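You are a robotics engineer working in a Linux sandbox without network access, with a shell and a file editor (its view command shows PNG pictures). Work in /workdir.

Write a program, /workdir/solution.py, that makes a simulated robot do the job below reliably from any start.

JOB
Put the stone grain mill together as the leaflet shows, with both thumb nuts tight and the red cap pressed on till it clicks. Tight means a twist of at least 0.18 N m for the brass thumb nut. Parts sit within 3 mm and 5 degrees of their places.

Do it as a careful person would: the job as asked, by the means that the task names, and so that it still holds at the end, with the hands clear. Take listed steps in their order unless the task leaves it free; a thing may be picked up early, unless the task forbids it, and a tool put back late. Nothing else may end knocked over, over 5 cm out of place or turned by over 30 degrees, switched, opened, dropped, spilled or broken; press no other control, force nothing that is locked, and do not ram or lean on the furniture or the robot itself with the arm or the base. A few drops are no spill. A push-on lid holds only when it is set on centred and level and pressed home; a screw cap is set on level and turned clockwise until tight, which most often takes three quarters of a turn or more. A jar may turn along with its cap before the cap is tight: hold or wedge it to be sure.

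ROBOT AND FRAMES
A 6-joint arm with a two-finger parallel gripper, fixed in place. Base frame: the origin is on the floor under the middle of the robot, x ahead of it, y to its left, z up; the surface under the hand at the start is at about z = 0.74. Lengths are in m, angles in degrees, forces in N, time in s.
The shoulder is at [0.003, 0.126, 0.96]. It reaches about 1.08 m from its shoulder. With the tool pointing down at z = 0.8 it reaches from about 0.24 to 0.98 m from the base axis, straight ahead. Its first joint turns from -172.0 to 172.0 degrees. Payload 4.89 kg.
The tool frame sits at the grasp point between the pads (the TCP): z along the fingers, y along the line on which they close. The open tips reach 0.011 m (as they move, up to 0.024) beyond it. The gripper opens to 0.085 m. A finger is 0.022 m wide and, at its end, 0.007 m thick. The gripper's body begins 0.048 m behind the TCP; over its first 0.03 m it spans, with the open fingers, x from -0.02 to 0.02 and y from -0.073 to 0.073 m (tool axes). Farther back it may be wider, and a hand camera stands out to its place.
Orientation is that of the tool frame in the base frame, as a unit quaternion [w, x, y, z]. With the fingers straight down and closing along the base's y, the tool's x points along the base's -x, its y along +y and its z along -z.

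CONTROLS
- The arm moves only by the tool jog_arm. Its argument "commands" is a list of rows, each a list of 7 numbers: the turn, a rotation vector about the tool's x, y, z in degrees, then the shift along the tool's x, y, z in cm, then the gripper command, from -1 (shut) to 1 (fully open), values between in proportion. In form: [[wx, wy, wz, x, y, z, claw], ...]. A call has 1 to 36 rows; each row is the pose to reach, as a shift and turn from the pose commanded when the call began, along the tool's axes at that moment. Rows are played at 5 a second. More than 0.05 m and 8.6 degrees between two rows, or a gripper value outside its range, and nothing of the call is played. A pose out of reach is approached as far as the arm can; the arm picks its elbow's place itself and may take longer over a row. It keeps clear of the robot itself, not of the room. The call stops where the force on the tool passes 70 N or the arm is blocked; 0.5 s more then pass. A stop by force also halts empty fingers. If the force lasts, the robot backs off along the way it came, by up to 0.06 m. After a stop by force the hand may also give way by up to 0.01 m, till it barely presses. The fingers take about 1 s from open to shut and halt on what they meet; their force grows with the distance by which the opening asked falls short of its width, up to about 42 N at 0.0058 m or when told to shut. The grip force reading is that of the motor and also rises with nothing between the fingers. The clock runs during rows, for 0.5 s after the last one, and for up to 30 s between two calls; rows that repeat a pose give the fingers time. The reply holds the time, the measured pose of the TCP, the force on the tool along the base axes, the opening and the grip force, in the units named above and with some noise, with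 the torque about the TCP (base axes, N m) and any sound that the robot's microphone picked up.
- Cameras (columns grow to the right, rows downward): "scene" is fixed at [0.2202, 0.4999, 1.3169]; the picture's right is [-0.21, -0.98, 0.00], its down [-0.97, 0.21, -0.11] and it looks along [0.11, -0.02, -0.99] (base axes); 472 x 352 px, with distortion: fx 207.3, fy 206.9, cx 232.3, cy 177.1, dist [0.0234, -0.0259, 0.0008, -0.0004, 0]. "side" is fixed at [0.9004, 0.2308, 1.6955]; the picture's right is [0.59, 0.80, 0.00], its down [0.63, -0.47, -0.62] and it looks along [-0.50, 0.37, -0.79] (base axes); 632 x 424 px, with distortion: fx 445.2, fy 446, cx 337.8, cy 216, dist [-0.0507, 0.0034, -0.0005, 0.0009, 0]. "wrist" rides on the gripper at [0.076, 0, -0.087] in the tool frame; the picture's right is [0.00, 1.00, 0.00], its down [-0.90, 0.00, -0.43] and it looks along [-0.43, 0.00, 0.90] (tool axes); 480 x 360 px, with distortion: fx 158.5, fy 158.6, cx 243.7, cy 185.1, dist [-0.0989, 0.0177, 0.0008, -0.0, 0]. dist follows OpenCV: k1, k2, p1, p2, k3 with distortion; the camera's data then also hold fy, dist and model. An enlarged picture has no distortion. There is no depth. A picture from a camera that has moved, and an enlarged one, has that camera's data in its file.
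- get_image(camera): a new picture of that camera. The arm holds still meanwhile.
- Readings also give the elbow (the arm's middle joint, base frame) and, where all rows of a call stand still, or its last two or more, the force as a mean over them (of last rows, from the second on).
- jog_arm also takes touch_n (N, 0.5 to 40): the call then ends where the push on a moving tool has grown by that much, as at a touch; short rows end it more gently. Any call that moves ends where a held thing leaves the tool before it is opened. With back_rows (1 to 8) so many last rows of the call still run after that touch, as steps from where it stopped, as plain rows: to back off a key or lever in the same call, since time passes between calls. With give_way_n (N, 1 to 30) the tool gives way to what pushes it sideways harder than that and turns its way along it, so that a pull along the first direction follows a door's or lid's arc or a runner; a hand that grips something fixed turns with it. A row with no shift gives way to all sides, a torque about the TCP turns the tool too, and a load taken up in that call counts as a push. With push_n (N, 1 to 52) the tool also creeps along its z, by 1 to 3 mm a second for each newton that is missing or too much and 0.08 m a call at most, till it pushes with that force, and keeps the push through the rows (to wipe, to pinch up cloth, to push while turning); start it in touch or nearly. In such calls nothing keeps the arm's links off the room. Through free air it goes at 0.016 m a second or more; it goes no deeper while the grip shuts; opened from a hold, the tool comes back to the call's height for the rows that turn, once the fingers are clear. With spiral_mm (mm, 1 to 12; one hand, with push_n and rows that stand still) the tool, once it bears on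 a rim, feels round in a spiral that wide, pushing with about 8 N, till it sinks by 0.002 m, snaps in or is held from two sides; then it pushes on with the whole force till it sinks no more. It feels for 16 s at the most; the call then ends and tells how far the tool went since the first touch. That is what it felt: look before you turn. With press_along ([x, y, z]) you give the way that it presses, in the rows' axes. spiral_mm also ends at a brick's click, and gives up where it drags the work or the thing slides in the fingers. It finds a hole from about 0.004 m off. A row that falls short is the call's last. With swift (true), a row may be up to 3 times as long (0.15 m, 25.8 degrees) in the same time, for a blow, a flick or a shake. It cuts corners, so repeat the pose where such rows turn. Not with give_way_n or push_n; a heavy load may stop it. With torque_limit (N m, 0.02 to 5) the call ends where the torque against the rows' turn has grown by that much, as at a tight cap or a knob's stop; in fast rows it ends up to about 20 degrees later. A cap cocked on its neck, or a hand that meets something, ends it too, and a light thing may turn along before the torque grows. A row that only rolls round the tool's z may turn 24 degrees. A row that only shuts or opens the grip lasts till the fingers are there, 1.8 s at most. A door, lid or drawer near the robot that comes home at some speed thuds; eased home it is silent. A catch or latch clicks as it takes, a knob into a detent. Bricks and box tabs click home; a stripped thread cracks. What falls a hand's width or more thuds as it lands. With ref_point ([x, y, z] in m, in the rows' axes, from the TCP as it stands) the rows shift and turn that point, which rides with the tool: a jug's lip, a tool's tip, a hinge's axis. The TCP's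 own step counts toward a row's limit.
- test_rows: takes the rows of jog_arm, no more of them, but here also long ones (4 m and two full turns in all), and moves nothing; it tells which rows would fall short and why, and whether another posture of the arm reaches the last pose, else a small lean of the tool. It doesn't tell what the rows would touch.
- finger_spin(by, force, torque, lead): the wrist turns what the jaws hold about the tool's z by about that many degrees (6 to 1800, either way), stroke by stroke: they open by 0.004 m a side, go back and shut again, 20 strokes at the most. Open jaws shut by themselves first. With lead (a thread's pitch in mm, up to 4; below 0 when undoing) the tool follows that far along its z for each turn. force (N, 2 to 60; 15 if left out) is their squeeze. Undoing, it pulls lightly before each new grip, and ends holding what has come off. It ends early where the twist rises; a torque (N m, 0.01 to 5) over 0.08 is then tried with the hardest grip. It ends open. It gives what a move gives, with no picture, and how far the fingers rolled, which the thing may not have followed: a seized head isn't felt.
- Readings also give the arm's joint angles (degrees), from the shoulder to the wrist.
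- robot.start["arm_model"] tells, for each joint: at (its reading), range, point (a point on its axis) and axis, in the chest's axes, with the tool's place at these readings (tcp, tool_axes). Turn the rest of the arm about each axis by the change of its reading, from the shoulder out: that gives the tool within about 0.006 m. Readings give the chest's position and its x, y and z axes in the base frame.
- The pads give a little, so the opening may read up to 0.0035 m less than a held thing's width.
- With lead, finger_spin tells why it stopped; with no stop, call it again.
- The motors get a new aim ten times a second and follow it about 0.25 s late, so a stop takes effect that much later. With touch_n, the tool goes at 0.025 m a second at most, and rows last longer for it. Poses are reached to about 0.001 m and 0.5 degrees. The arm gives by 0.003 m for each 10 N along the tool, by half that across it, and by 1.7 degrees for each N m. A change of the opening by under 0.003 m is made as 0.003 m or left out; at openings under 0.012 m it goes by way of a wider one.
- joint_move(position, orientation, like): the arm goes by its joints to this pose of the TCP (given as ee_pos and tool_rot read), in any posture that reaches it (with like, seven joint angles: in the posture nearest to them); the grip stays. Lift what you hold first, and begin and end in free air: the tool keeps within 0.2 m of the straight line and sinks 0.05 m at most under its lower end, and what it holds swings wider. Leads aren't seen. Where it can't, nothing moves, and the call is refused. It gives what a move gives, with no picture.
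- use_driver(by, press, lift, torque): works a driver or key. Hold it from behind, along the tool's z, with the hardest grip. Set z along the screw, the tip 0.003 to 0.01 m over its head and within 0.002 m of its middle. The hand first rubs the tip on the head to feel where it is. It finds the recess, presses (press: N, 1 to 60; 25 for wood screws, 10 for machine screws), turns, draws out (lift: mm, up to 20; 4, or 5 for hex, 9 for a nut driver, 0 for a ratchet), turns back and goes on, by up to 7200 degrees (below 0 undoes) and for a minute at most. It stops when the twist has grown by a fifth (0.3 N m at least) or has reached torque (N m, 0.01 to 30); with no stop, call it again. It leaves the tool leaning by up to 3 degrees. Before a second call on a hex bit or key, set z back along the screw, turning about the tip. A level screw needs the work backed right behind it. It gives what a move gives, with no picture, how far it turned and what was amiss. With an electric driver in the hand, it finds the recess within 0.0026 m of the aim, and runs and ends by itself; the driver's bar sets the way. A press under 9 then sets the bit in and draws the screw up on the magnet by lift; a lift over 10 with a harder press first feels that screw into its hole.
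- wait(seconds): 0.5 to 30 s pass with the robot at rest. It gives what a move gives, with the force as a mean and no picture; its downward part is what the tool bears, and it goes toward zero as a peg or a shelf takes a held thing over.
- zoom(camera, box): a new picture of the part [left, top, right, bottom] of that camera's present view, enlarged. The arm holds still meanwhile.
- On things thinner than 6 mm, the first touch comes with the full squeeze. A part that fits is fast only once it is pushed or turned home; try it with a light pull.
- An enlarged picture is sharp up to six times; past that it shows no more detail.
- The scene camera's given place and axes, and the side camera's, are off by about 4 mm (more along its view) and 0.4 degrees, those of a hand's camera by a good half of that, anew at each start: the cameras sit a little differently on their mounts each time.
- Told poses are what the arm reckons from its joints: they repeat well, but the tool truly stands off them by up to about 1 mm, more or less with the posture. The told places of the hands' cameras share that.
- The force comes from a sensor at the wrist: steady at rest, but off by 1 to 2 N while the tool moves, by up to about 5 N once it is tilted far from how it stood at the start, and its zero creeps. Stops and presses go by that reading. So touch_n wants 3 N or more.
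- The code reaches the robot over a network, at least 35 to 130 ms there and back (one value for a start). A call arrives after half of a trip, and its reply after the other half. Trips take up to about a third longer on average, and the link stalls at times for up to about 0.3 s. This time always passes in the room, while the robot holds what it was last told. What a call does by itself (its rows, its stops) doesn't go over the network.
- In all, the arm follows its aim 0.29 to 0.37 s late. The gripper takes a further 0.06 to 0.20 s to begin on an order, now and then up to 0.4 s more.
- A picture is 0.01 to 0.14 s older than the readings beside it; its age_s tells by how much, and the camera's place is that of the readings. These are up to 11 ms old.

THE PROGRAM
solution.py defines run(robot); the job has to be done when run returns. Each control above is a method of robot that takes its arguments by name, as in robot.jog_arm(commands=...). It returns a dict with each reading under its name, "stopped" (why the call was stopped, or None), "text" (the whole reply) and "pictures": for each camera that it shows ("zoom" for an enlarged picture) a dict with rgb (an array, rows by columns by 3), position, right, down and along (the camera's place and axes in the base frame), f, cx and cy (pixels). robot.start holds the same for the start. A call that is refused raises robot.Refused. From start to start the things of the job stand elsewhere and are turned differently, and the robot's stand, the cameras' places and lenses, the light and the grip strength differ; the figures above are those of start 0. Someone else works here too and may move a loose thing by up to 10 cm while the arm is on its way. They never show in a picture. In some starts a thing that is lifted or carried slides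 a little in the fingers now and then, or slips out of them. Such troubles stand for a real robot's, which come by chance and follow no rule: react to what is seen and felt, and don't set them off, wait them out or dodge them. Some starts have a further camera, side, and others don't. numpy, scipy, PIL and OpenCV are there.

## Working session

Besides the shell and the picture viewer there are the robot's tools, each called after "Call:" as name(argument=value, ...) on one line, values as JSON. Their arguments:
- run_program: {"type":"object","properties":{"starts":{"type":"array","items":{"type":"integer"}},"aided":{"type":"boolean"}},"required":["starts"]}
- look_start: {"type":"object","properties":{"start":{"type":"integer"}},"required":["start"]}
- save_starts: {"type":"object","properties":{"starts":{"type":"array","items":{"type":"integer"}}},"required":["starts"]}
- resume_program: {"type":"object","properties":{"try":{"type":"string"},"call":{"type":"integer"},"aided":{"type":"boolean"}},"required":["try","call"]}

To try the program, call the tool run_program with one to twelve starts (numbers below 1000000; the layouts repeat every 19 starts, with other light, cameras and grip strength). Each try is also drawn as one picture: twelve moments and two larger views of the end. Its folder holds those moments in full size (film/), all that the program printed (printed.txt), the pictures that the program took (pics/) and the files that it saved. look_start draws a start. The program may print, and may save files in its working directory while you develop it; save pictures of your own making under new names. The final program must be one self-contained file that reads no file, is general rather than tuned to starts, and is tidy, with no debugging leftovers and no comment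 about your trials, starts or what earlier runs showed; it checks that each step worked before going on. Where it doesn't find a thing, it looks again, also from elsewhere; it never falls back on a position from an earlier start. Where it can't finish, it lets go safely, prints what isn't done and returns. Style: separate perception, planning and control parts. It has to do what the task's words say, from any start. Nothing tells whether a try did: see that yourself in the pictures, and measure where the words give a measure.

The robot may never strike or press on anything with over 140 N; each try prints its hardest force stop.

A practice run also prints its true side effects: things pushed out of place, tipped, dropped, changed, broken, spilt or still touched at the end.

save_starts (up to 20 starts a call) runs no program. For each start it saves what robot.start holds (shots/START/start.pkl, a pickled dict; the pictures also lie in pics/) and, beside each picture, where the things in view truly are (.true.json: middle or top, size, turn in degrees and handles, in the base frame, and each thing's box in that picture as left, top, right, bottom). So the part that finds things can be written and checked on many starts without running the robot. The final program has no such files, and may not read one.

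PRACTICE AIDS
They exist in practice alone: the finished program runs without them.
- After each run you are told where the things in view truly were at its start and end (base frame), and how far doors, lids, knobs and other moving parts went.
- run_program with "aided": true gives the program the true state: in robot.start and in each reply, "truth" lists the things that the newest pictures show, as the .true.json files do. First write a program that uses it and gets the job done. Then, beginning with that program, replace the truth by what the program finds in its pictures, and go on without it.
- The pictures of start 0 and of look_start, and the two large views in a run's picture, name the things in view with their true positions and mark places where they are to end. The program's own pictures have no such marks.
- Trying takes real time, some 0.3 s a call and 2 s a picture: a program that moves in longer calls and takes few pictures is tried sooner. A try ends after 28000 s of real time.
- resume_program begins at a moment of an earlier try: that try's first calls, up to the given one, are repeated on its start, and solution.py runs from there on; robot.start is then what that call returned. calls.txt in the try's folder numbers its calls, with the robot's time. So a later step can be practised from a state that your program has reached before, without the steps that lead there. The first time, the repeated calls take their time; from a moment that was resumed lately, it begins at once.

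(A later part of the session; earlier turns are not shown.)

View /workdir/m1.png

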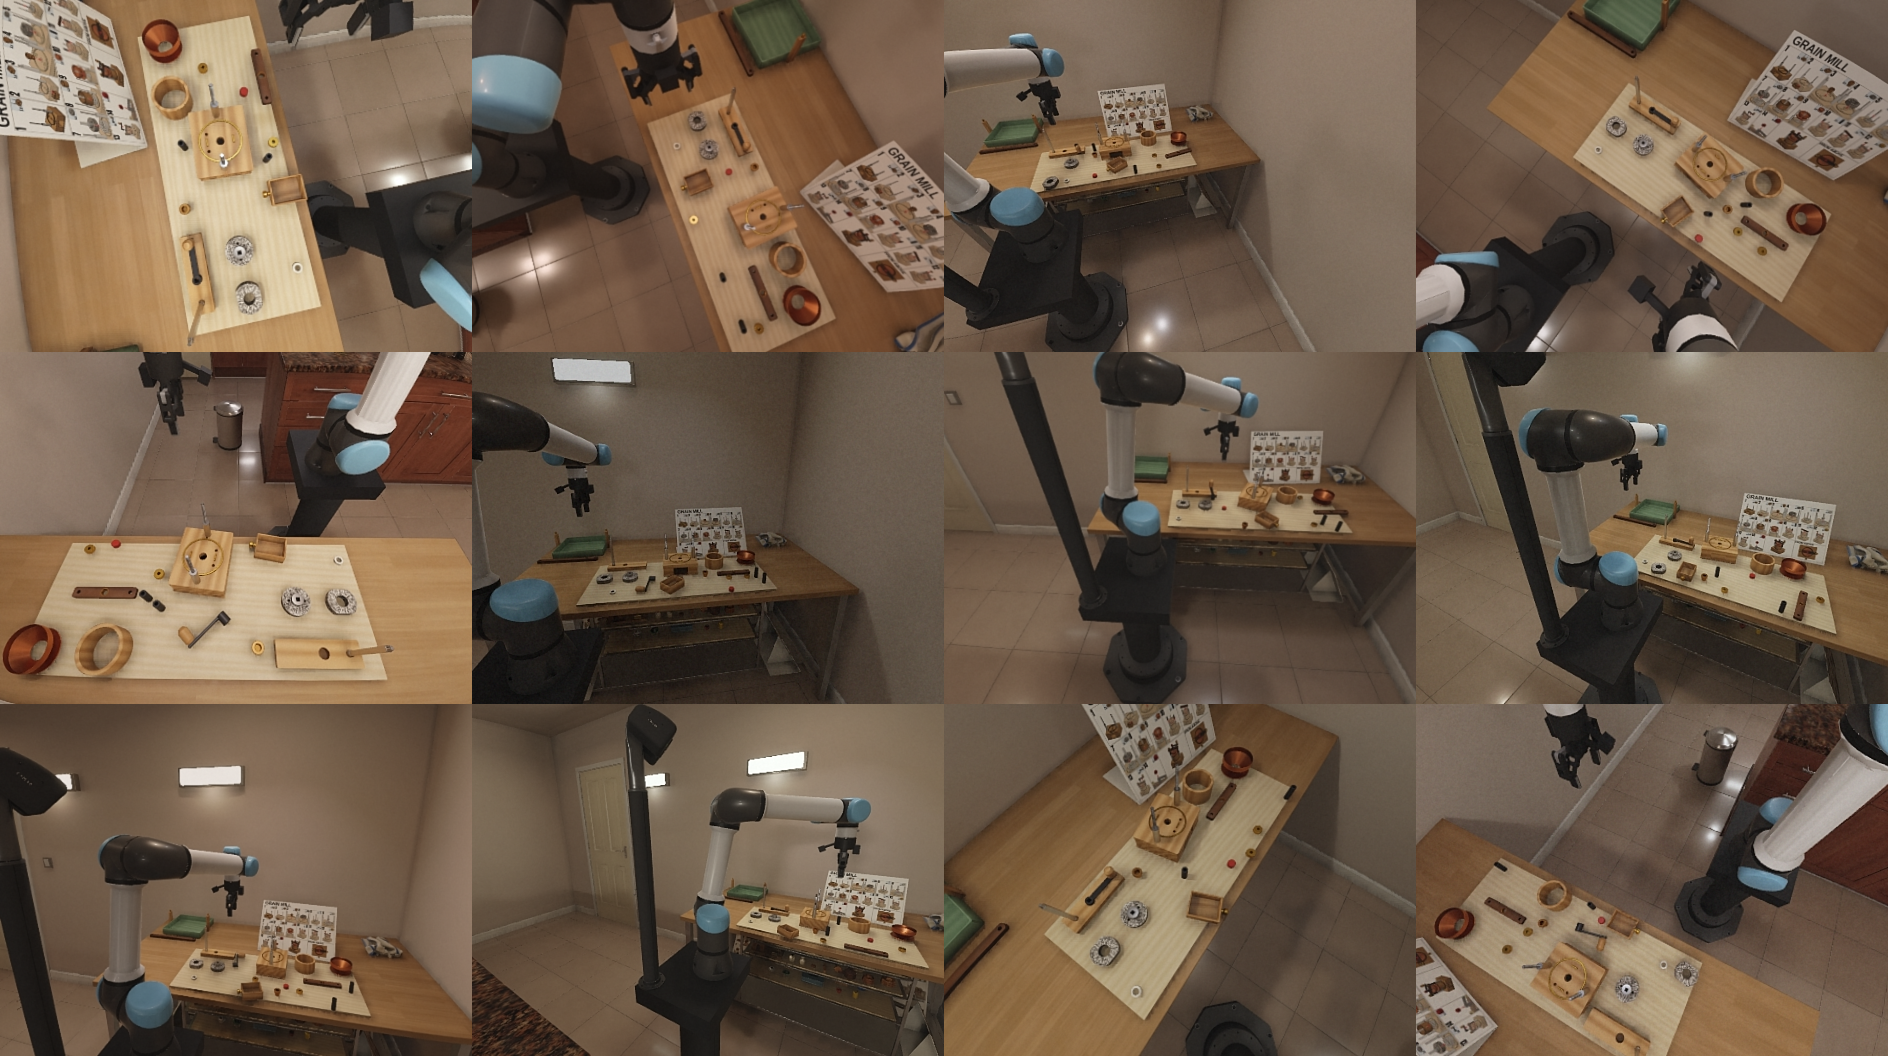

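View /workdir/m2.png

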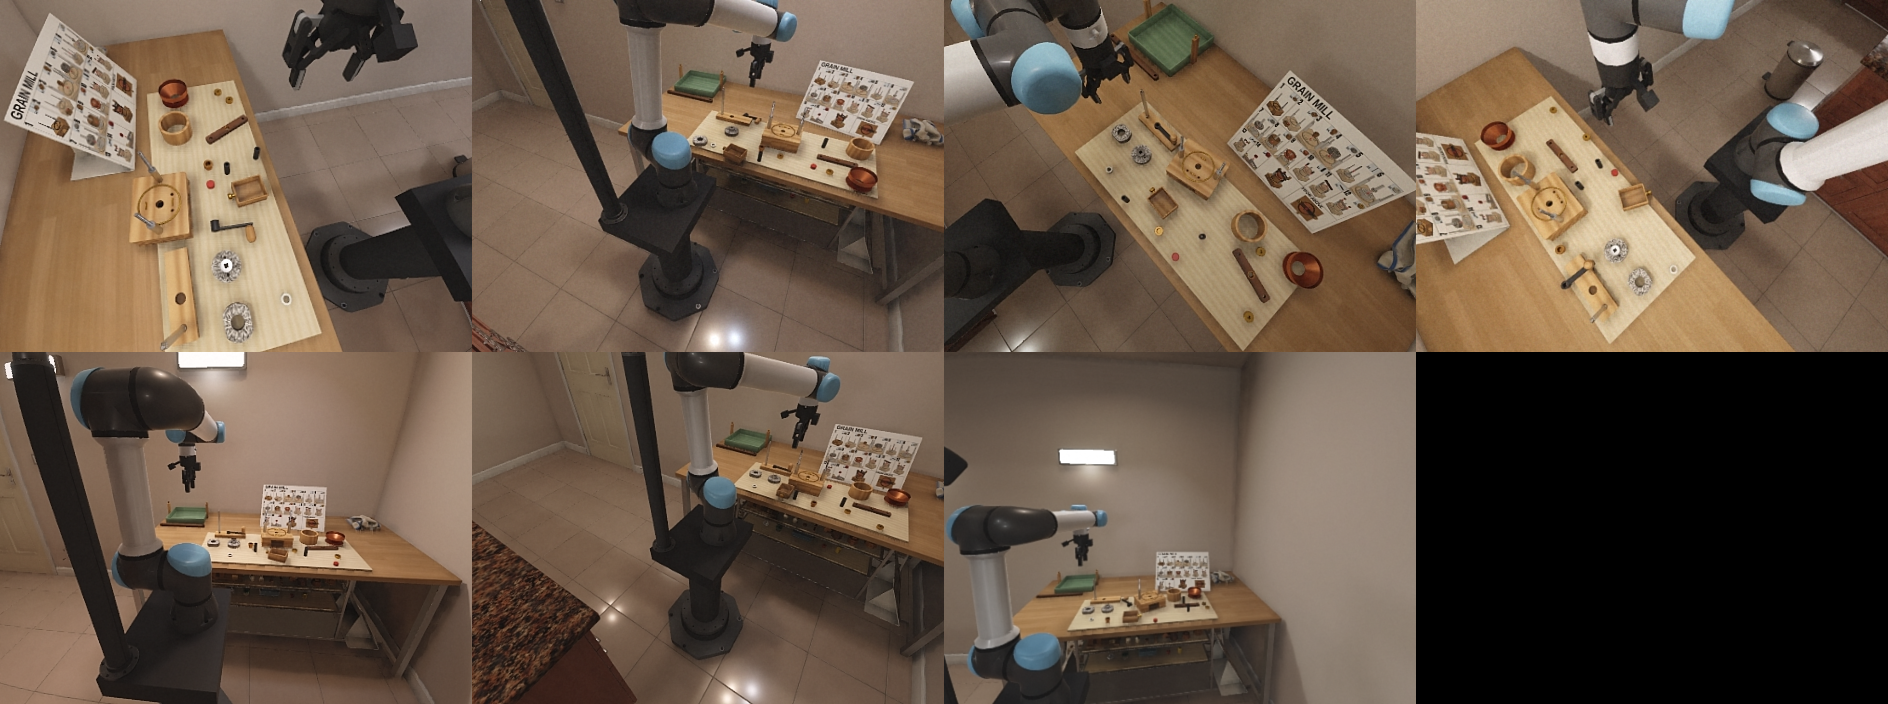

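```bash
cd /workdir; for n in "mill stand" crank "bridge bar" "flour" "sleeve" "bed stone" "runner" "steel spindle" ; do grep "$n" all_truth.txt | sed 's/ {}//' | awk '{print NR-1, $0}'; done | cut -c1-130; awk '{ if ($0 ~ /START/) next; print }' all_truth.txt | grep -v " 0 \[" | grep -v crank; grep -v START all_truth.txt | sed 's/ \[.*//' | sort | uniq -c
```

```text
0     beech mill stand [0.369, 0.494, 0.851] [0.17, 0.14, 0.198] 177.0 0 [0.752, 0.95]
1     beech mill stand [0.472, 0.671, 0.851] [0.17, 0.14, 0.198] -88.0 0 [0.752, 0.95]
2     beech mill stand [0.33, 0.57, 0.851] [0.17, 0.14, 0.198] 0.0 0 [0.752, 0.95]
3     beech mill stand [0.311, 0.711, 0.851] [0.17, 0.14, 0.198] -10.0 0 [0.752, 0.95]
4     beech mill stand [0.482, 0.404, 0.851] [0.17, 0.14, 0.198] -97.0 0 [0.752, 0.95]
5     beech mill stand [0.43, 0.57, 0.851] [0.17, 0.14, 0.198] 0.0 0 [0.752, 0.95]
6     beech mill stand [0.553, 0.512, 0.851] [0.17, 0.14, 0.198] 65.0 0 [0.752, 0.95]
7     beech mill stand [0.282, 0.584, 0.851] [0.17, 0.14, 0.198] -172.0 0 [0.752, 0.95]
8     beech mill stand [0.361, 0.621, 0.851] [0.17, 0.14, 0.198] 86.0 0 [0.752, 0.95]
9     beech mill stand [0.355, 0.72, 0.851] [0.17, 0.14, 0.198] -94.0 0 [0.752, 0.95]
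10     beech mill stand [0.503, 0.733, 0.851] [0.17, 0.14, 0.198] 11.0 0 [0.752, 0.95]
11     beech mill stand [0.405, 0.65, 0.851] [0.17, 0.14, 0.198] 178.0 0 [0.752, 0.95]
12     beech mill stand [0.267, 0.788, 0.851] [0.17, 0.14, 0.198] -4.0 0 [0.752, 0.95]
13     beech mill stand [0.332, 0.534, 0.851] [0.17, 0.14, 0.198] -178.0 0 [0.752, 0.95]
14     beech mill stand [0.272, 0.708, 0.851] [0.17, 0.14, 0.198] 13.0 0 [0.752, 0.95]
15     beech mill stand [0.38, 0.62, 0.851] [0.17, 0.14, 0.198] 0.0 0 [0.752, 0.95]
16     beech mill stand [0.38, 0.62, 0.851] [0.17, 0.14, 0.198] 0.0 0 [0.752, 0.95]
17     beech mill stand [0.26, 0.634, 0.851] [0.17, 0.14, 0.198] -179.0 0 [0.752, 0.95]
18     beech mill stand [0.403, 0.68, 0.851] [0.17, 0.14, 0.198] 22.0 0 [0.752, 0.95]
0     black crank [0.094, 0.62, 0.789] [0.113, 0.026, 0.07] 0.0 3 [0.752, 0.826]
1     black crank [0.194, 0.72, 0.789] [0.113, 0.026, 0.07] 0.0 3 [0.752, 0.826]
2     black crank [0.12, 0.618, 0.787] [0.113, 0.026, 0.07] -74.0 0 [0.752, 0.822]
3     black crank [0.094, 0.77, 0.789] [0.113, 0.026, 0.07] 0.0 3 [0.752, 0.826]
4     black crank [0.471, 0.565, 0.764] [0.113, 0.026, 0.07] 45.0 87 [0.749, 0.78]
5     black crank [0.269, 0.432, 0.764] [0.113, 0.026, 0.07] -97.0 87 [0.749, 0.78]
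6     black crank [0.329, 0.573, 0.787] [0.113, 0.026, 0.07] 95.0 0 [0.752, 0.822]
7     black crank [0.094, 0.57, 0.789] [0.113, 0.026, 0.07] 0.0 3 [0.752, 0.826]
8     black crank [0.187, 0.634, 0.764] [0.113, 0.026, 0.07] 102.0 87 [0.749, 0.78]
9     black crank [0.144, 0.77, 0.789] [0.113, 0.026, 0.07] 0.0 3 [0.752, 0.826]
10     black crank [0.244, 0.77, 0.789] [0.113, 0.026, 0.07] 0.0 3 [0.752, 0.826]
11     black crank [0.425, 0.526, 0.764] [0.113, 0.026, 0.07] -167.0 87 [0.749, 0.78]
12     black crank [0.169, 0.62, 0.764] [0.113, 0.026, 0.07] -94.0 87 [0.749, 0.78]
13     black crank [0.144, 0.666, 0.758] [0.113, 0.026, 0.07] -9.0 87 [0.737, 0.78]
14     black crank [0.094, 0.72, 0.789] [0.113, 0.026, 0.07] 0.0 3 [0.752, 0.826]
15     black crank [0.159, 0.676, 0.787] [0.113, 0.026, 0.07] -92.0 0 [0.752, 0.821]
16     black crank [0.144, 0.67, 0.789] [0.113, 0.026, 0.07] 0.0 3 [0.752, 0.826]
17     black crank [0.094, 0.72, 0.789] [0.113, 0.026, 0.07] 0.0 3 [0.752, 0.826]
18     black crank [0.259, 0.731, 0.764] [0.113, 0.026, 0.07] 132.0 87 [0.749, 0.78]
0     dark bridge bar [0.547, 0.341, 0.758] [0.166, 0.028, 0.012] 179.0 0 [0.752, 0.764]
1     dark bridge bar [0.69, 0.585, 0.758] [0.166, 0.028, 0.012] 0.0 0 [0.752, 0.764]
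2     dark bridge bar [0.679, 0.451, 0.758] [0.166, 0.028, 0.012] -170.0 0 [0.752, 0.764]
3     dark bridge bar [0.59, 0.635, 0.758] [0.166, 0.028, 0.012] 0.0 0 [0.752, 0.764]
4     dark bridge bar [0.74, 0.485, 0.758] [0.166, 0.028, 0.012] 0.0 0 [0.752, 0.764]
5     dark bridge bar [0.69, 0.485, 0.758] [0.166, 0.028, 0.012] 0.0 0 [0.752, 0.764]
6     dark bridge bar [0.911, 0.431, 0.758] [0.166, 0.028, 0.012] -177.0 0 [0.752, 0.764]
7     dark bridge bar [0.642, 0.368, 0.758] [0.166, 0.028, 0.012] 80.0 0 [0.752, 0.764]
8     dark bridge bar [0.59, 0.535, 0.758] [0.166, 0.028, 0.012] 0.0 0 [0.752, 0.764]
9     dark bridge bar [0.58, 0.503, 0.758] [0.166, 0.028, 0.012] 179.0 0 [0.752, 0.764]
10     dark bridge bar [0.705, 0.659, 0.758] [0.166, 0.028, 0.012] -178.0 0 [0.752, 0.764]
11     dark bridge bar [0.74, 0.585, 0.758] [0.166, 0.028, 0.012] 0.0 0 [0.752, 0.764]
12     dark bridge bar [0.509, 0.56, 0.758] [0.166, 0.028, 0.012] -65.0 0 [0.752, 0.764]
13     dark bridge bar [0.59, 0.485, 0.758] [0.166, 0.028, 0.012] 0.0 0 [0.752, 0.764]
14     dark bridge bar [0.626, 0.597, 0.758] [0.166, 0.028, 0.012] -14.0 0 [0.752, 0.764]
15     dark bridge bar [0.532, 0.5, 0.758] [0.166, 0.028, 0.012] -178.0 0 [0.752, 0.764]
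16     dark bridge bar [0.626, 0.56, 0.758] [0.166, 0.028, 0.012] -175.0 0 [0.752, 0.764]
17     dark bridge bar [0.59, 0.585, 0.758] [0.166, 0.028, 0.012] 0.0 0 [0.752, 0.764]
18     dark bridge bar [0.64, 0.635, 0.758] [0.166, 0.028, 0.012] 0.0 0 [0.752, 0.764]
0     flour catcher [0.216, 0.361, 0.77] [0.068, 0.106, 0.036] 179.0 0 [0.752, 0.788]
1     flour catcher [0.288, 0.516, 0.77] [0.068, 0.106, 0.036] 0.0 0 [0.752, 0.788]
2     flour catcher [0.32, 0.413, 0.77] [0.068, 0.106, 0.036] -58.0 0 [0.752, 0.788]
3     flour catcher [0.308, 0.522, 0.77] [0.068, 0.106, 0.036] -21.0 0 [0.752, 0.788]
4     flour catcher [0.302, 0.352, 0.77] [0.068, 0.106, 0.036] 79.0 0 [0.752, 0.788]
5     flour catcher [0.394, 0.406, 0.77] [0.068, 0.106, 0.036] 132.0 0 [0.752, 0.788]
6     flour catcher [0.581, 0.324, 0.77] [0.068, 0.106, 0.036] 41.0 0 [0.752, 0.788]
7     flour catcher [0.185, 0.345, 0.77] [0.068, 0.106, 0.036] 0.0 0 [0.752, 0.788]
8     flour catcher [0.276, 0.397, 0.77] [0.068, 0.106, 0.036] -72.0 0 [0.752, 0.788]
9     flour catcher [0.235, 0.507, 0.77] [0.068, 0.106, 0.036] -121.0 0 [0.752, 0.788]
10     flour catcher [0.367, 0.501, 0.77] [0.068, 0.106, 0.036] 23.0 0 [0.752, 0.788]
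11     flour catcher [0.338, 0.441, 0.77] [0.068, 0.106, 0.036] -89.0 0 [0.752, 0.788]
12     flour catcher [0.266, 0.559, 0.77] [0.068, 0.106, 0.036] -176.0 0 [0.752, 0.788]
13     flour catcher [0.158, 0.341, 0.77] [0.068, 0.106, 0.036] -101.0 0 [0.752, 0.788]
14     flour catcher [0.267, 0.544, 0.77] [0.068, 0.106, 0.036] -93.0 0 [0.752, 0.788]
15     flour catcher [0.23, 0.397, 0.77] [0.068, 0.106, 0.036] -24.0 0 [0.752, 0.788]
16     flour catcher [0.364, 0.446, 0.77] [0.068, 0.106, 0.036] -112.0 0 [0.752, 0.788]
17     flour catcher [0.185, 0.495, 0.77] [0.068, 0.106, 0.036] 0.0 0 [0.752, 0.788]
18     flour catcher [0.301, 0.535, 0.77] [0.068, 0.106, 0.036] 90.0 0 [0.752, 0.788]
0     black sleeve [0.308, 0.382, 0.777] [0.018, 0.018, 0.05] 83.0 0 [0.752, 0.802]
1     black sleeve [0.388, 0.593, 0.777] [0.018, 0.018, 0.05] 47.0 0 [0.752, 0.802]
2     black sleeve [0.597, 0.486, 0.777] [0.018, 0.018, 0.05] 104.0 0 [0.752, 0.802]
3     black sleeve [0.745, 0.488, 0.777] [0.018, 0.018, 0.05] -156.0 0 [0.752, 0.802]
4     black sleeve [0.21, 0.608, 0.777] [0.018, 0.018, 0.05] 65.0 0 [0.752, 0.802]
5     black sleeve [0.417, 0.346, 0.777] [0.018, 0.018, 0.05] 15.0 0 [0.752, 0.802]
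6     black sleeve [0.399, 0.58, 0.777] [0.018, 0.018, 0.05] -177.0 0 [0.752, 0.802]
7     black sleeve [0.485, 0.675, 0.777] [0.018, 0.018, 0.05] -89.0 0 [0.752, 0.802]
8     black sleeve [0.584, 0.523, 0.777] [0.018, 0.018, 0.05] -8.0 0 [0.752, 0.802]
9     black sleeve [0.622, 0.499, 0.777] [0.018, 0.018, 0.05] -71.0 0 [0.752, 0.802]
10     black sleeve [0.79, 0.439, 0.777] [0.018, 0.018, 0.05] -13.0 0 [0.752, 0.802]
11     black sleeve [0.808, 0.384, 0.777] [0.018, 0.018, 0.05] 95.0 0 [0.752, 0.802]
12     black sleeve [0.833, 0.334, 0.777] [0.018, 0.018, 0.05] 51.0 0 [0.752, 0.802]
13     black sleeve [0.882, 0.29, 0.777] [0.018, 0.018, 0.05] -54.0 0 [0.752, 0.802]
14     black sleeve [0.312, 0.401, 0.777] [0.018, 0.018, 0.05] -127.0 0 [0.752, 0.802]
15     black sleeve [0.573, 0.304, 0.777] [0.018, 0.018, 0.05] 178.0 0 [0.752, 0.802]
16     black sleeve [0.614, 0.386, 0.777] [0.018, 0.018, 0.05] -161.0 0 [0.752, 0.802]
17     black sleeve [0.706, 0.507, 0.777] [0.018, 0.018, 0.05] -134.0 0 [0.752, 0.802]
18     black sleeve [0.424, 0.59, 0.777] [0.018, 0.018, 0.05] -68.0 0 [0.752, 0.802]
19     black sleeve [0.475, 0.773, 0.777] [0.018, 0.018, 0.05] -44.0 0 [0.752, 0.802]
20     black sleeve [0.412, 0.609, 0.777] [0.018, 0.018, 0.05] 138.0 0 [0.752, 0.802]
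21     black sleeve [0.847, 0.489, 0.777] [0.018, 0.018, 0.05] -15.0 0 [0.752, 0.802]
22     black sleeve [0.473, 0.436, 0.777] [0.018, 0.018, 0.05] 165.0 0 [0.752, 0.802]
23     black sleeve [0.851, 0.462, 0.777] [0.018, 0.018, 0.05] -98.0 0 [0.752, 0.802]
24     black sleeve [0.349, 0.596, 0.777] [0.018, 0.018, 0.05] 77.0 0 [0.752, 0.802]
25     black sleeve [0.38, 0.496, 0.777] [0.018, 0.018, 0.05] 137.0 0 [0.752, 0.802]
26     black sleeve [0.277, 0.353, 0.777] [0.018, 0.018, 0.05] -64.0 0 [0.752, 0.802]
27     black sleeve [0.525, 0.572, 0.777] [0.018, 0.018, 0.05] -106.0 0 [0.752, 0.802]
28     black sleeve [0.184, 0.46, 0.777] [0.018, 0.018, 0.05] -151.0 0 [0.752, 0.802]
29     black sleeve [0.443, 0.564, 0.777] [0.018, 0.018, 0.05] -103.0 0 [0.752, 0.802]
30     black sleeve [0.384, 0.517, 0.777] [0.018, 0.018, 0.05] 54.0 0 [0.752, 0.802]
31     black sleeve [0.406, 0.419, 0.777] [0.018, 0.018, 0.05] 93.0 0 [0.752, 0.802]
32     black sleeve [0.26, 0.498, 0.777] [0.018, 0.018, 0.05] 100.0 0 [0.752, 0.802]
33     black sleeve [0.516, 0.477, 0.777] [0.018, 0.018, 0.05] -28.0 0 [0.752, 0.802]
34     black sleeve [0.245, 0.483, 0.777] [0.018, 0.018, 0.05] -122.0 0 [0.752, 0.802]
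35     black sleeve [0.462, 0.546, 0.777] [0.018, 0.018, 0.05] -71.0 0 [0.752, 0.802]
36     black sleeve [0.626, 0.671, 0.777] [0.018, 0.018, 0.05] -82.0 0 [0.752, 0.802]
37     black sleeve [0.637, 0.572, 0.777] [0.018, 0.018, 0.05] -166.0 0 [0.752, 0.802]
0     flat-sided bed stone [-0.025, 0.505, 0.762] [0.072, 0.06, 0.02] 0.0 0 [0.752, 0.772]
1     flat-sided bed stone [0.075, 0.605, 0.762] [0.072, 0.06, 0.02] 0.0 0 [0.752, 0.772]
2     flat-sided bed stone [0.007, 0.371, 0.762] [0.072, 0.06, 0.02] 74.0 0 [0.752, 0.772]
3     flat-sided bed stone [-0.025, 0.655, 0.762] [0.072, 0.06, 0.02] 0.0 0 [0.752, 0.772]
4     flat-sided bed stone [0.125, 0.505, 0.762] [0.072, 0.06, 0.02] 0.0 0 [0.752, 0.772]
5     flat-sided bed stone [0.075, 0.505, 0.762] [0.072, 0.06, 0.02] 0.0 0 [0.752, 0.772]
6     flat-sided bed stone [0.175, 0.455, 0.762] [0.072, 0.06, 0.02] 0.0 0 [0.752, 0.772]
7     flat-sided bed stone [0.058, 0.327, 0.762] [0.072, 0.06, 0.02] -163.0 0 [0.752, 0.772]
8     flat-sided bed stone [-0.025, 0.555, 0.762] [0.072, 0.06, 0.02] 0.0 0 [0.752, 0.772]
9     flat-sided bed stone [0.025, 0.655, 0.762] [0.072, 0.06, 0.02] 0.0 0 [0.752, 0.772]
10     flat-sided bed stone [0.125, 0.655, 0.762] [0.072, 0.06, 0.02] 0.0 0 [0.752, 0.772]
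11     flat-sided bed stone [0.096, 0.484, 0.762] [0.072, 0.06, 0.02] 170.0 0 [0.752, 0.772]
12     flat-sided bed stone [-0.025, 0.655, 0.762] [0.072, 0.06, 0.02] 0.0 0 [0.752, 0.772]
13     flat-sided bed stone [-0.021, 0.366, 0.762] [0.072, 0.06, 0.02] -155.0 0 [0.752, 0.772]
14     flat-sided bed stone [-0.025, 0.605, 0.762] [0.072, 0.06, 0.02] 0.0 0 [0.752, 0.772]
15     flat-sided bed stone [0.025, 0.555, 0.762] [0.072, 0.06, 0.02] 0.0 0 [0.752, 0.772]
16     flat-sided bed stone [0.025, 0.555, 0.762] [0.072, 0.06, 0.02] 0.0 0 [0.752, 0.772]
17     flat-sided bed stone [-0.025, 0.605, 0.762] [0.072, 0.06, 0.02] 0.0 0 [0.752, 0.772]
18     flat-sided bed stone [0.025, 0.655, 0.762] [0.072, 0.06, 0.02] 0.0 0 [0.752, 0.772]
0     round runner stone [0.09, 0.505, 0.768] [0.072, 0.072, 0.032] 0.0 0 [0.752, 0.784]
1     round runner stone [0.19, 0.605, 0.768] [0.072, 0.072, 0.032] 0.0 0 [0.752, 0.784]
2     round runner stone [0.09, 0.505, 0.768] [0.072, 0.072, 0.032] 0.0 0 [0.752, 0.784]
3     round runner stone [0.09, 0.655, 0.768] [0.072, 0.072, 0.032] 0.0 0 [0.752, 0.784]
4     round runner stone [0.24, 0.505, 0.768] [0.072, 0.072, 0.032] 0.0 0 [0.752, 0.784]
5     round runner stone [0.19, 0.505, 0.768] [0.072, 0.072, 0.032] 0.0 0 [0.752, 0.784]
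6     round runner stone [0.29, 0.455, 0.768] [0.072, 0.072, 0.032] 0.0 0 [0.752, 0.784]
7     round runner stone [0.09, 0.455, 0.768] [0.072, 0.072, 0.032] 0.0 0 [0.752, 0.784]
8     round runner stone [0.09, 0.555, 0.768] [0.072, 0.072, 0.032] 0.0 0 [0.752, 0.784]
9     round runner stone [0.14, 0.655, 0.768] [0.072, 0.072, 0.032] 0.0 0 [0.752, 0.784]
10     round runner stone [0.24, 0.655, 0.768] [0.072, 0.072, 0.032] 0.0 0 [0.752, 0.784]
11     round runner stone [0.24, 0.605, 0.768] [0.072, 0.072, 0.032] 0.0 0 [0.752, 0.784]
12     round runner stone [0.09, 0.655, 0.768] [0.072, 0.072, 0.032] 0.0 0 [0.752, 0.784]
13     round runner stone [0.09, 0.505, 0.768] [0.072, 0.072, 0.032] 0.0 0 [0.752, 0.784]
14     round runner stone [0.09, 0.605, 0.768] [0.072, 0.072, 0.032] 0.0 0 [0.752, 0.784]
15     round runner stone [0.14, 0.555, 0.768] [0.072, 0.072, 0.032] 0.0 0 [0.752, 0.784]
16     round runner stone [0.14, 0.555, 0.768] [0.072, 0.072, 0.032] 0.0 0 [0.752, 0.784]
17     round runner stone [0.09, 0.605, 0.768] [0.072, 0.072, 0.032] 0.0 0 [0.752, 0.784]
18     round runner stone [0.14, 0.655, 0.768] [0.072, 0.072, 0.032] 0.0 0 [0.752, 0.784]
0     steel spindle [-0.008, 0.62, 0.84] [0.014, 0.014, 0.168] 0.0 0 [0.756, 0.924]
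1     steel spindle [0.092, 0.72, 0.84] [0.014, 0.014, 0.168] 0.0 0 [0.756, 0.924]
2     steel spindle [-0.008, 0.62, 0.84] [0.014, 0.014, 0.168] 0.0 0 [0.756, 0.924]
3     steel spindle [-0.008, 0.77, 0.84] [0.014, 0.014, 0.168] 0.0 0 [0.756, 0.924]
4     steel spindle [0.142, 0.62, 0.84] [0.014, 0.014, 0.168] 0.0 0 [0.756, 0.924]
5     steel spindle [0.092, 0.62, 0.84] [0.014, 0.014, 0.168] 0.0 0 [0.756, 0.924]
6     steel spindle [0.192, 0.57, 0.84] [0.014, 0.014, 0.168] 0.0 0 [0.756, 0.924]
7     steel spindle [-0.008, 0.57, 0.84] [0.014, 0.014, 0.168] 0.0 0 [0.756, 0.924]
8     steel spindle [-0.008, 0.67, 0.84] [0.014, 0.014, 0.168] 0.0 0 [0.756, 0.924]
9     steel spindle [0.042, 0.77, 0.84] [0.014, 0.014, 0.168] 0.0 0 [0.756, 0.924]
10     steel spindle [0.142, 0.77, 0.84] [0.014, 0.014, 0.168] 0.0 0 [0.756, 0.924]
11     steel spindle [0.142, 0.72, 0.84] [0.014, 0.014, 0.168] 0.0 0 [0.756, 0.924]
12     steel spindle [-0.008, 0.77, 0.84] [0.014, 0.014, 0.168] 0.0 0 [0.756, 0.924]
13     steel spindle [-0.008, 0.62, 0.84] [0.014, 0.014, 0.168] 0.0 0 [0.756, 0.924]
14     steel spindle [-0.008, 0.72, 0.84] [0.014, 0.014, 0.168] 0.0 0 [0.756, 0.924]
15     steel spindle [0.042, 0.67, 0.84] [0.014, 0.014, 0.168] 0.0 0 [0.756, 0.924]
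16     steel spindle [0.042, 0.67, 0.84] [0.014, 0.014, 0.168] 0.0 0 [0.756, 0.924]
17     steel spindle [-0.008, 0.72, 0.84] [0.014, 0.014, 0.168] 0.0 0 [0.756, 0.924]
18     steel spindle [0.042, 0.77, 0.84] [0.014, 0.014, 0.168] 0.0 0 [0.756, 0.924]
     19     beech casing
     19     beech mill stand
     19     black crank
     38     black sleeve
     38     brass thumb nut
     19     bronze bush
     19     copper hopper
     19     dark bridge bar
     19     flat-sided bed stone
     19     flour catcher
     19     red spindle cap
     19     round runner stone
     19     steel spindle
     19     white spacer ring
```

```bash
cd /workdir; cat > solution.py <<'EOF'
import numpy as np, cv2, pickle
from scipy.spatial.transform import Rotation as Rot
def q2R(q): return Rot.from_quat([q[1],q[2],q[3],q[0]]).as_matrix()
def R2q(R):
    q=Rot.from_matrix(R).as_quat(); return [q[3],q[0],q[1],q[2]]
def down(yaw,tilt=0):
    return Rot.from_euler('z',yaw,degrees=True).as_matrix()@np.diag([-1.,1,-1])@Rot.from_euler('y',tilt,degrees=True).as_matrix()
def save(n,p): cv2.imwrite(n+'.png',p['rgb'][:,:,::-1])
def run(robot):
    r=robot.zoom(camera='side',box=[380,140,590,360]); print(r['text']); save('leaf_side',r['pictures']['zoom'])
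    print({k:(v if k!='rgb' else v.shape) for k,v in r['pictures']['zoom'].items()})
    R=down(90,-25)
    r=robot.joint_move(position=[0.55,0.66,1.03],orientation=R2q(R)); print(r['text'])
    r=robot.get_image(camera='wrist'); print(r['text']); save('leaf_w',r['pictures']['wrist'])
    print({k:(v if k!='rgb' else v.shape) for k,v in r['pictures']['wrist'].items()})
    r=robot.zoom(camera='wrist',box=[120,60,360,240]); save('leaf_z',r['pictures']['zoom'])
    print({k:(v if k!='rgb' else v.shape) for k,v in r['pictures']['zoom'].items()})
    r=robot.jog_arm(commands=[[0,0,0,0,0,0,1]]); print(r['text']); print(r.keys(), r['pictures'].keys())
EOF
```

```text
(no output)
```

Call:
run_program(starts=[0], aided=true)

```text
start 0: the program ran to its end; ended at 4 s after 5 calls; force stops 0; side effects: none; picture: runs/002_start0/film.png
truly, at the start (base frame, m): beech mill stand middle [0.369, 0.494, 0.851], turned 177.0 degrees; bronze bush middle [0.223, 0.62, 0.765], turned -113.0 degrees; flat-sided bed stone middle [-0.025, 0.505, 0.762], turned 0.0 degrees; steel spindle middle [-0.008, 0.62, 0.84], turned 0.0 degrees; white spacer ring middle [0.017, 0.368, 0.756], turned 167.0 degrees; round runner stone middle [0.09, 0.505, 0.768], turned 0.0 degrees; beech casing middle [0.52, 0.595, 0.781], turned 0.0 degrees; copper hopper middle [0.691, 0.593, 0.778], turned -80.0 degrees; dark bridge bar middle [0.547, 0.341, 0.758], turned 179.0 degrees; black crank middle [0.094, 0.62, 0.789], turned 0.0 degrees; flour catcher middle [0.216, 0.361, 0.77], turned 179.0 degrees; black sleeve middle [0.308, 0.382, 0.777], turned 83.0 degrees; black sleeve middle [0.388, 0.593, 0.777], turned 47.0 degrees; brass thumb nut middle [0.351, 0.353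, 0.759], turned 159.0 degrees; brass thumb nut middle [0.604, 0.499, 0.759], turned 165.0 degrees; red spindle cap middle [0.511, 0.4, 0.759], turned -58.0 degrees
truly, at the end (base frame, m): beech mill stand middle [0.369, 0.494, 0.851], turned 177.0 degrees; bronze bush middle [0.223, 0.62, 0.765], turned -113.0 degrees; flat-sided bed stone middle [-0.025, 0.505, 0.762], turned 0.0 degrees; steel spindle middle [-0.008, 0.62, 0.84], turned 0.0 degrees; white spacer ring middle [0.017, 0.368, 0.756], turned 167.0 degrees; round runner stone middle [0.09, 0.505, 0.768], turned 0.0 degrees; beech casing middle [0.52, 0.595, 0.781], turned 0.0 degrees; copper hopper middle [0.691, 0.593, 0.778], turned -80.0 degrees; dark bridge bar middle [0.547, 0.341, 0.758], turned 179.0 degrees; black crank middle [0.094, 0.62, 0.789], turned 0.0 degrees; flour catcher middle [0.216, 0.361, 0.77], turned 179.0 degrees; black sleeve middle [0.308, 0.382, 0.777], turned 83.0 degrees; black sleeve middle [0.388, 0.593, 0.777], turned 47.0 degrees; brass thumb nut middle [0.351, 0.353, 0.759], turned 159.0 degrees; brass thumb nut middle [0.604, 0.499, 0.759], turned 165.0 degrees; red spindle cap middle [0.511, 0.4, 0.759], turned -58.0 degrees
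1.88 times; it has an f, cx and cy of its own
{'position': array([0.9004, 0.2308, 1.6955]), 'right': array([0.5937, 0.8047, 0.    ]), 'down': array([ 0.6333, -0.4673, -0.6169]), 'along': array([-0.4964,  0.3663, -0.7871]), 'f': 837.5, 'cx': 34.1, 'cy': 144.8, 'age_s': 0.051, 'rgb': (421, 632, 3)}
t: 2.5
ee_pos: [0.55, 0.6605, 1.0299]
tool_rot: [-0.151, 0.691, -0.69, -0.151]
ft_force: [-1.0, 1.8, -1.4]
ft_torque: [-0.13, -0.14, -0.07]
grip_width: 0.0853
grip_force: 0.0
joint angles: [38.4, 36.3, 0.0, 65.5, 117.7, 70.9, -49.0]
elbow: [0.2529, 0.162, 1.303]
chest position: [-0.0001, 0.0001, 0.96]
chest axes: [[1.0, 0.0001, 0.0], [-0.0001, 1.0, 0.0], [0.0, 0.0, 1.0]]
taken
{'position': array([0.5496, 0.5552, 1.0772]), 'right': array([-1.e+00, -5.e-04,  1.e-04]), 'down': array([-3.000e-04,  6.396e-01,  7.688e-01]), 'along': array([-4.000e-04,  7.688e-01, -6.396e-01]), 'f': 158.5, 'cx': 243.7, 'cy': 185.1, 'fy': 158.6, 'dist': array([-0.0989,  0.0177,  0.0008, -0.    ,  0.    ]), 'model': 'radial', 'age_s': 0.041, 'rgb': (360, 480, 3)}
{'position': array([0.5495, 0.5551, 1.0772]), 'right': array([-1.e+00, -3.e-04, -0.e+00]), 'down': array([-2.000e-04,  6.391e-01,  7.692e-01]), 'along': array([-2.000e-04,  7.692e-01, -6.391e-01]), 'f': 282.0, 'cx': 247.9, 'cy': 252.3, 'age_s': 0.021, 'rgb': (358, 480, 3)}
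t: 3.5
ee_pos: [0.5501, 0.6602, 1.0302]
tool_rot: [0.152, -0.691, 0.691, 0.152]
ft_force: [-1.1, 1.6, -1.6]
mean force: [-0.91, 1.45, -1.27]
ft_torque: [-0.1, -0.15, -0.08]
grip_width: 0.0853
grip_force: 0.0
joint angles: [38.4, 36.2, 0.0, 65.6, 117.9, 70.8, -48.9]
elbow: [0.2531, 0.1609, 1.303]
joints allow a turn about the tool's z of: [220.0, -120.0]
chest position: [-0.0001, -0.0, 0.96]
chest axes: [[1.0, 0.0, 0.0], [0.0, 1.0, 0.0], [0.0, 0.0, 1.0]]
dict_keys(['stopped', 'text', 't', 'ee_pos', 'tool_rot', 'ft_force', 'mean force', 'ft_torque', 'grip_width', 'grip_force', 'joint angles', 'elbow', "joints allow a turn about the tool's z of", 'chest position', 'chest axes', 'truth', 'pictures']) dict_keys([])
```

```bash
cd /workdir; ls -R runs/002_start0; cat runs/002_start0/calls.txt; python3 -c "
import cv2
a=cv2.imread('runs/002_start0/leaf_w.png');b=cv2.imread('runs/002_start0/leaf_z.png')
import numpy as np
cv2.imwrite('m1.png',cv2.resize(np.hstack([a[:358],b]),None,fx=2,fy=2,interpolation=cv2.INTER_CUBIC))"
```

```text
runs/002_start0:
calls.txt
film
film.png
leaf_side.png
leaf_w.png
leaf_z.png
pics
printed.txt
solution.py

runs/002_start0/film:
00_0s.png
01_0s.png
02_0s.png
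03_0s.png
04_0s.png
05_0s.png
06_4s.png
07_4s.png
08_4s.png
09_4s.png
10_4s.png
11_4s.png

runs/002_start0/pics:
000_scene.json
000_scene.png
000_side.json
000_side.png
000_wrist.json
000_wrist.png
001_zoom.json
001_zoom.png
003_wrist.json
003_wrist.png
004_zoom.json
004_zoom.png
1 0.1 s zoom
2 2.5 s joint_move
3 2.5 s get_image
4 2.6 s zoom
5 3.5 s jog_arm
```

View /workdir/m1.png

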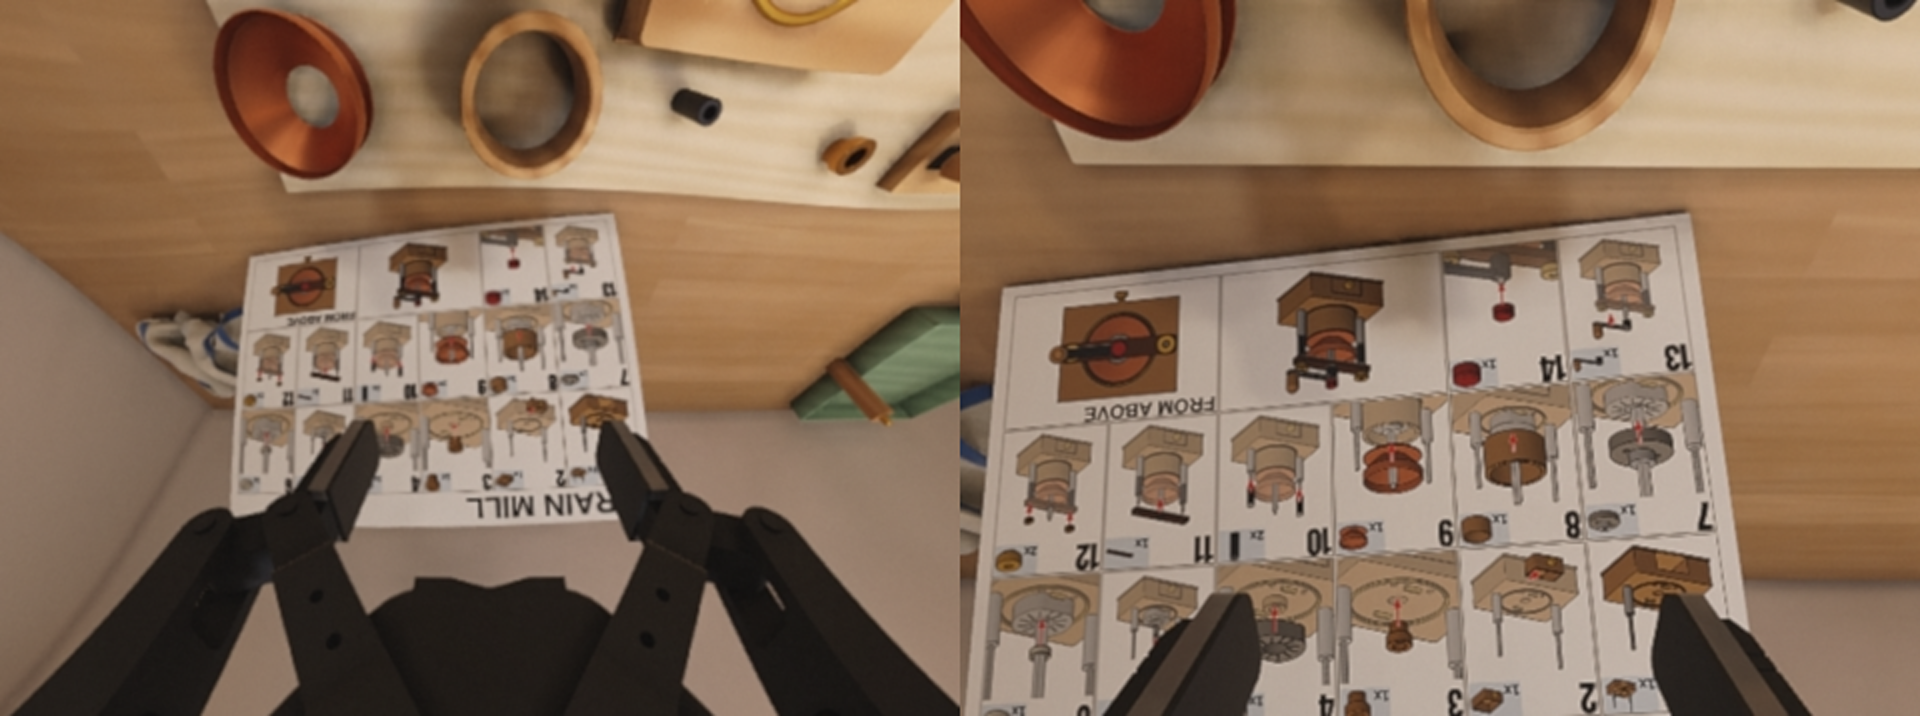

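View /workdir/runs/002_start0/film.png

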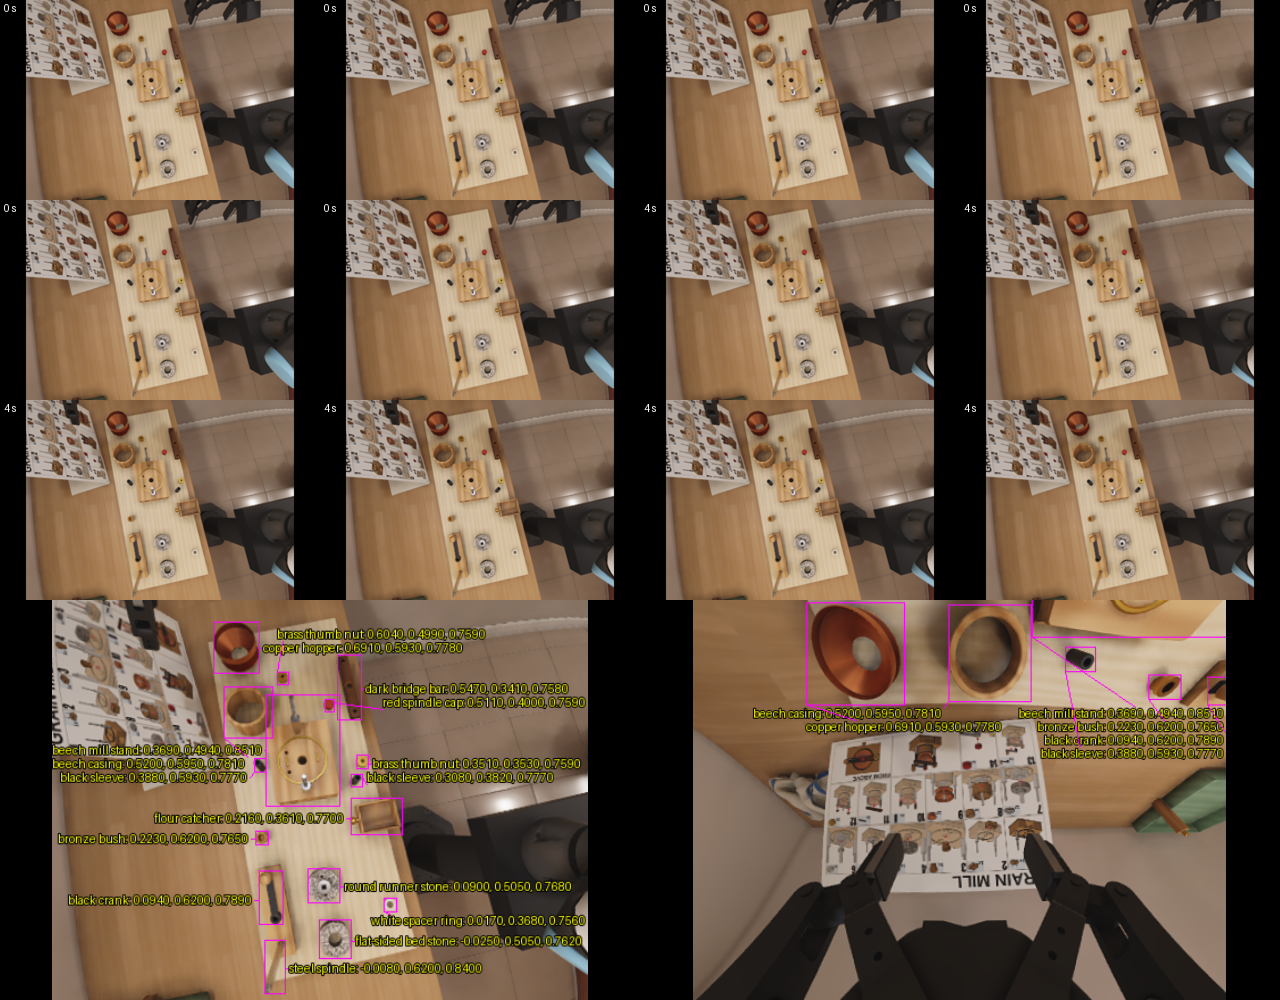

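```bash
cd /workdir; cat > solution.py <<'EOF'
import numpy as np, cv2, pickle
from scipy.spatial.transform import Rotation as Rot
def q2R(q): return Rot.from_quat([q[1],q[2],q[3],q[0]]).as_matrix()
def R2q(R):
    q=Rot.from_matrix(R).as_quat(); return [q[3],q[0],q[1],q[2]]
def down(yaw,tilt=0):
    return Rot.from_euler('z',yaw,degrees=True).as_matrix()@np.diag([-1.,1,-1])@Rot.from_euler('y',tilt,degrees=True).as_matrix()
def save(n,p): cv2.imwrite(n+'.png',p['rgb'][:,:,::-1])
def run(robot):
    R=down(90,-45)
    r=robot.joint_move(position=[0.57,0.68,1.11],orientation=R2q(R)); print(r['text'])
    r=robot.get_image(camera='wrist'); save('leaf_w',r['pictures']['wrist'])
    P=[]
    for j,y in enumerate([55,100,145]):
      for i,x in enumerate([130,190,250]):
        r=robot.zoom(camera='wrist',box=[x,y,x+90,y+68]); P.append(r['pictures']['zoom'])
    pickle.dump(P,open('leaf.pkl','wb'))
EOF
```

```text
(no output)
```

Call:
run_program(starts=[0])

```text
start 0: the program ran to its end; ended at 3 s after 11 calls; force stops 0; side effects: none; picture: runs/003_start0/film.png
truly, at the start (base frame, m): beech mill stand middle [0.369, 0.494, 0.851], turned 177.0 degrees; bronze bush middle [0.223, 0.62, 0.765], turned -113.0 degrees; flat-sided bed stone middle [-0.025, 0.505, 0.762], turned 0.0 degrees; steel spindle middle [-0.008, 0.62, 0.84], turned 0.0 degrees; white spacer ring middle [0.017, 0.368, 0.756], turned 167.0 degrees; round runner stone middle [0.09, 0.505, 0.768], turned 0.0 degrees; beech casing middle [0.52, 0.595, 0.781], turned 0.0 degrees; copper hopper middle [0.691, 0.593, 0.778], turned -80.0 degrees; dark bridge bar middle [0.547, 0.341, 0.758], turned 179.0 degrees; black crank middle [0.094, 0.62, 0.789], turned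 0.0 degrees; flour catcher middle [0.216, 0.361, 0.77], turned 179.0 degrees; black sleeve middle [0.308, 0.382, 0.777], turned 83.0 degrees; black sleeve middle [0.388, 0.593, 0.777], turned 47.0 degrees; brass thumb nut middle [0.351, 0.353, 0.759], turned 159.0 degrees; brass thumb nut middle [0.604, 0.499, 0.759], turned 165.0 degrees; red spindle cap middle [0.511, 0.4, 0.759], turned -58.0 degrees
truly, at the end (base frame, m): beech mill stand middle [0.369, 0.494, 0.851], turned 177.0 degrees; bronze bush middle [0.223, 0.62, 0.765], turned -113.0 degrees; flat-sided bed stone middle [-0.025, 0.505, 0.762], turned 0.0 degrees; steel spindle middle [-0.008, 0.62, 0.84], turned 0.0 degrees; white spacer ring middle [0.017, 0.368, 0.756], turned 167.0 degrees; round runner stone middle [0.09, 0.505, 0.768], turned 0.0 degrees; beech casing middle [0.52, 0.595, 0.781], turned 0.0 degrees; copper hopper middle [0.691, 0.593, 0.778], turned -80.0 degrees; dark bridge bar middle [0.547, 0.341, 0.758], turned 179.0 degrees; black crank middle [0.094, 0.62, 0.789], turned 0.0 degrees; flour catcher middle [0.216, 0.361, 0.77], turned 179.0 degrees; black sleeve middle [0.308, 0.382, 0.777], turned 83.0 degrees; black sleeve middle [0.388, 0.593, 0.777], turned 47.0 degrees; brass thumb nut middle [0.351, 0.353, 0.759], turned 159.0 degrees; brass thumb nut middle [0.604, 0.499, 0.759], turned 165.0 degrees; red spindle cap middle [0.511, 0.4, 0.759], turned -58.0 degrees
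t: 2.3
ee_pos: [0.5699, 0.68, 1.1099]
tool_rot: [0.269, -0.653, 0.654, 0.27]
ft_force: [-1.9, 2.7, -1.9]
ft_torque: [-0.06, -0.2, -0.2]
grip_width: 0.0853
grip_force: 0.0
joint angles: [34.3, 33.9, 0.0, 67.8, 130.8, 54.4, -46.1]
elbow: [0.2519, 0.139, 1.313]
chest position: [0.0, 0.0001, 0.96]
chest axes: [[1.0, 0.0001, 0.0], [-0.0001, 1.0, 0.0], [0.0, 0.0, 1.0]]
```

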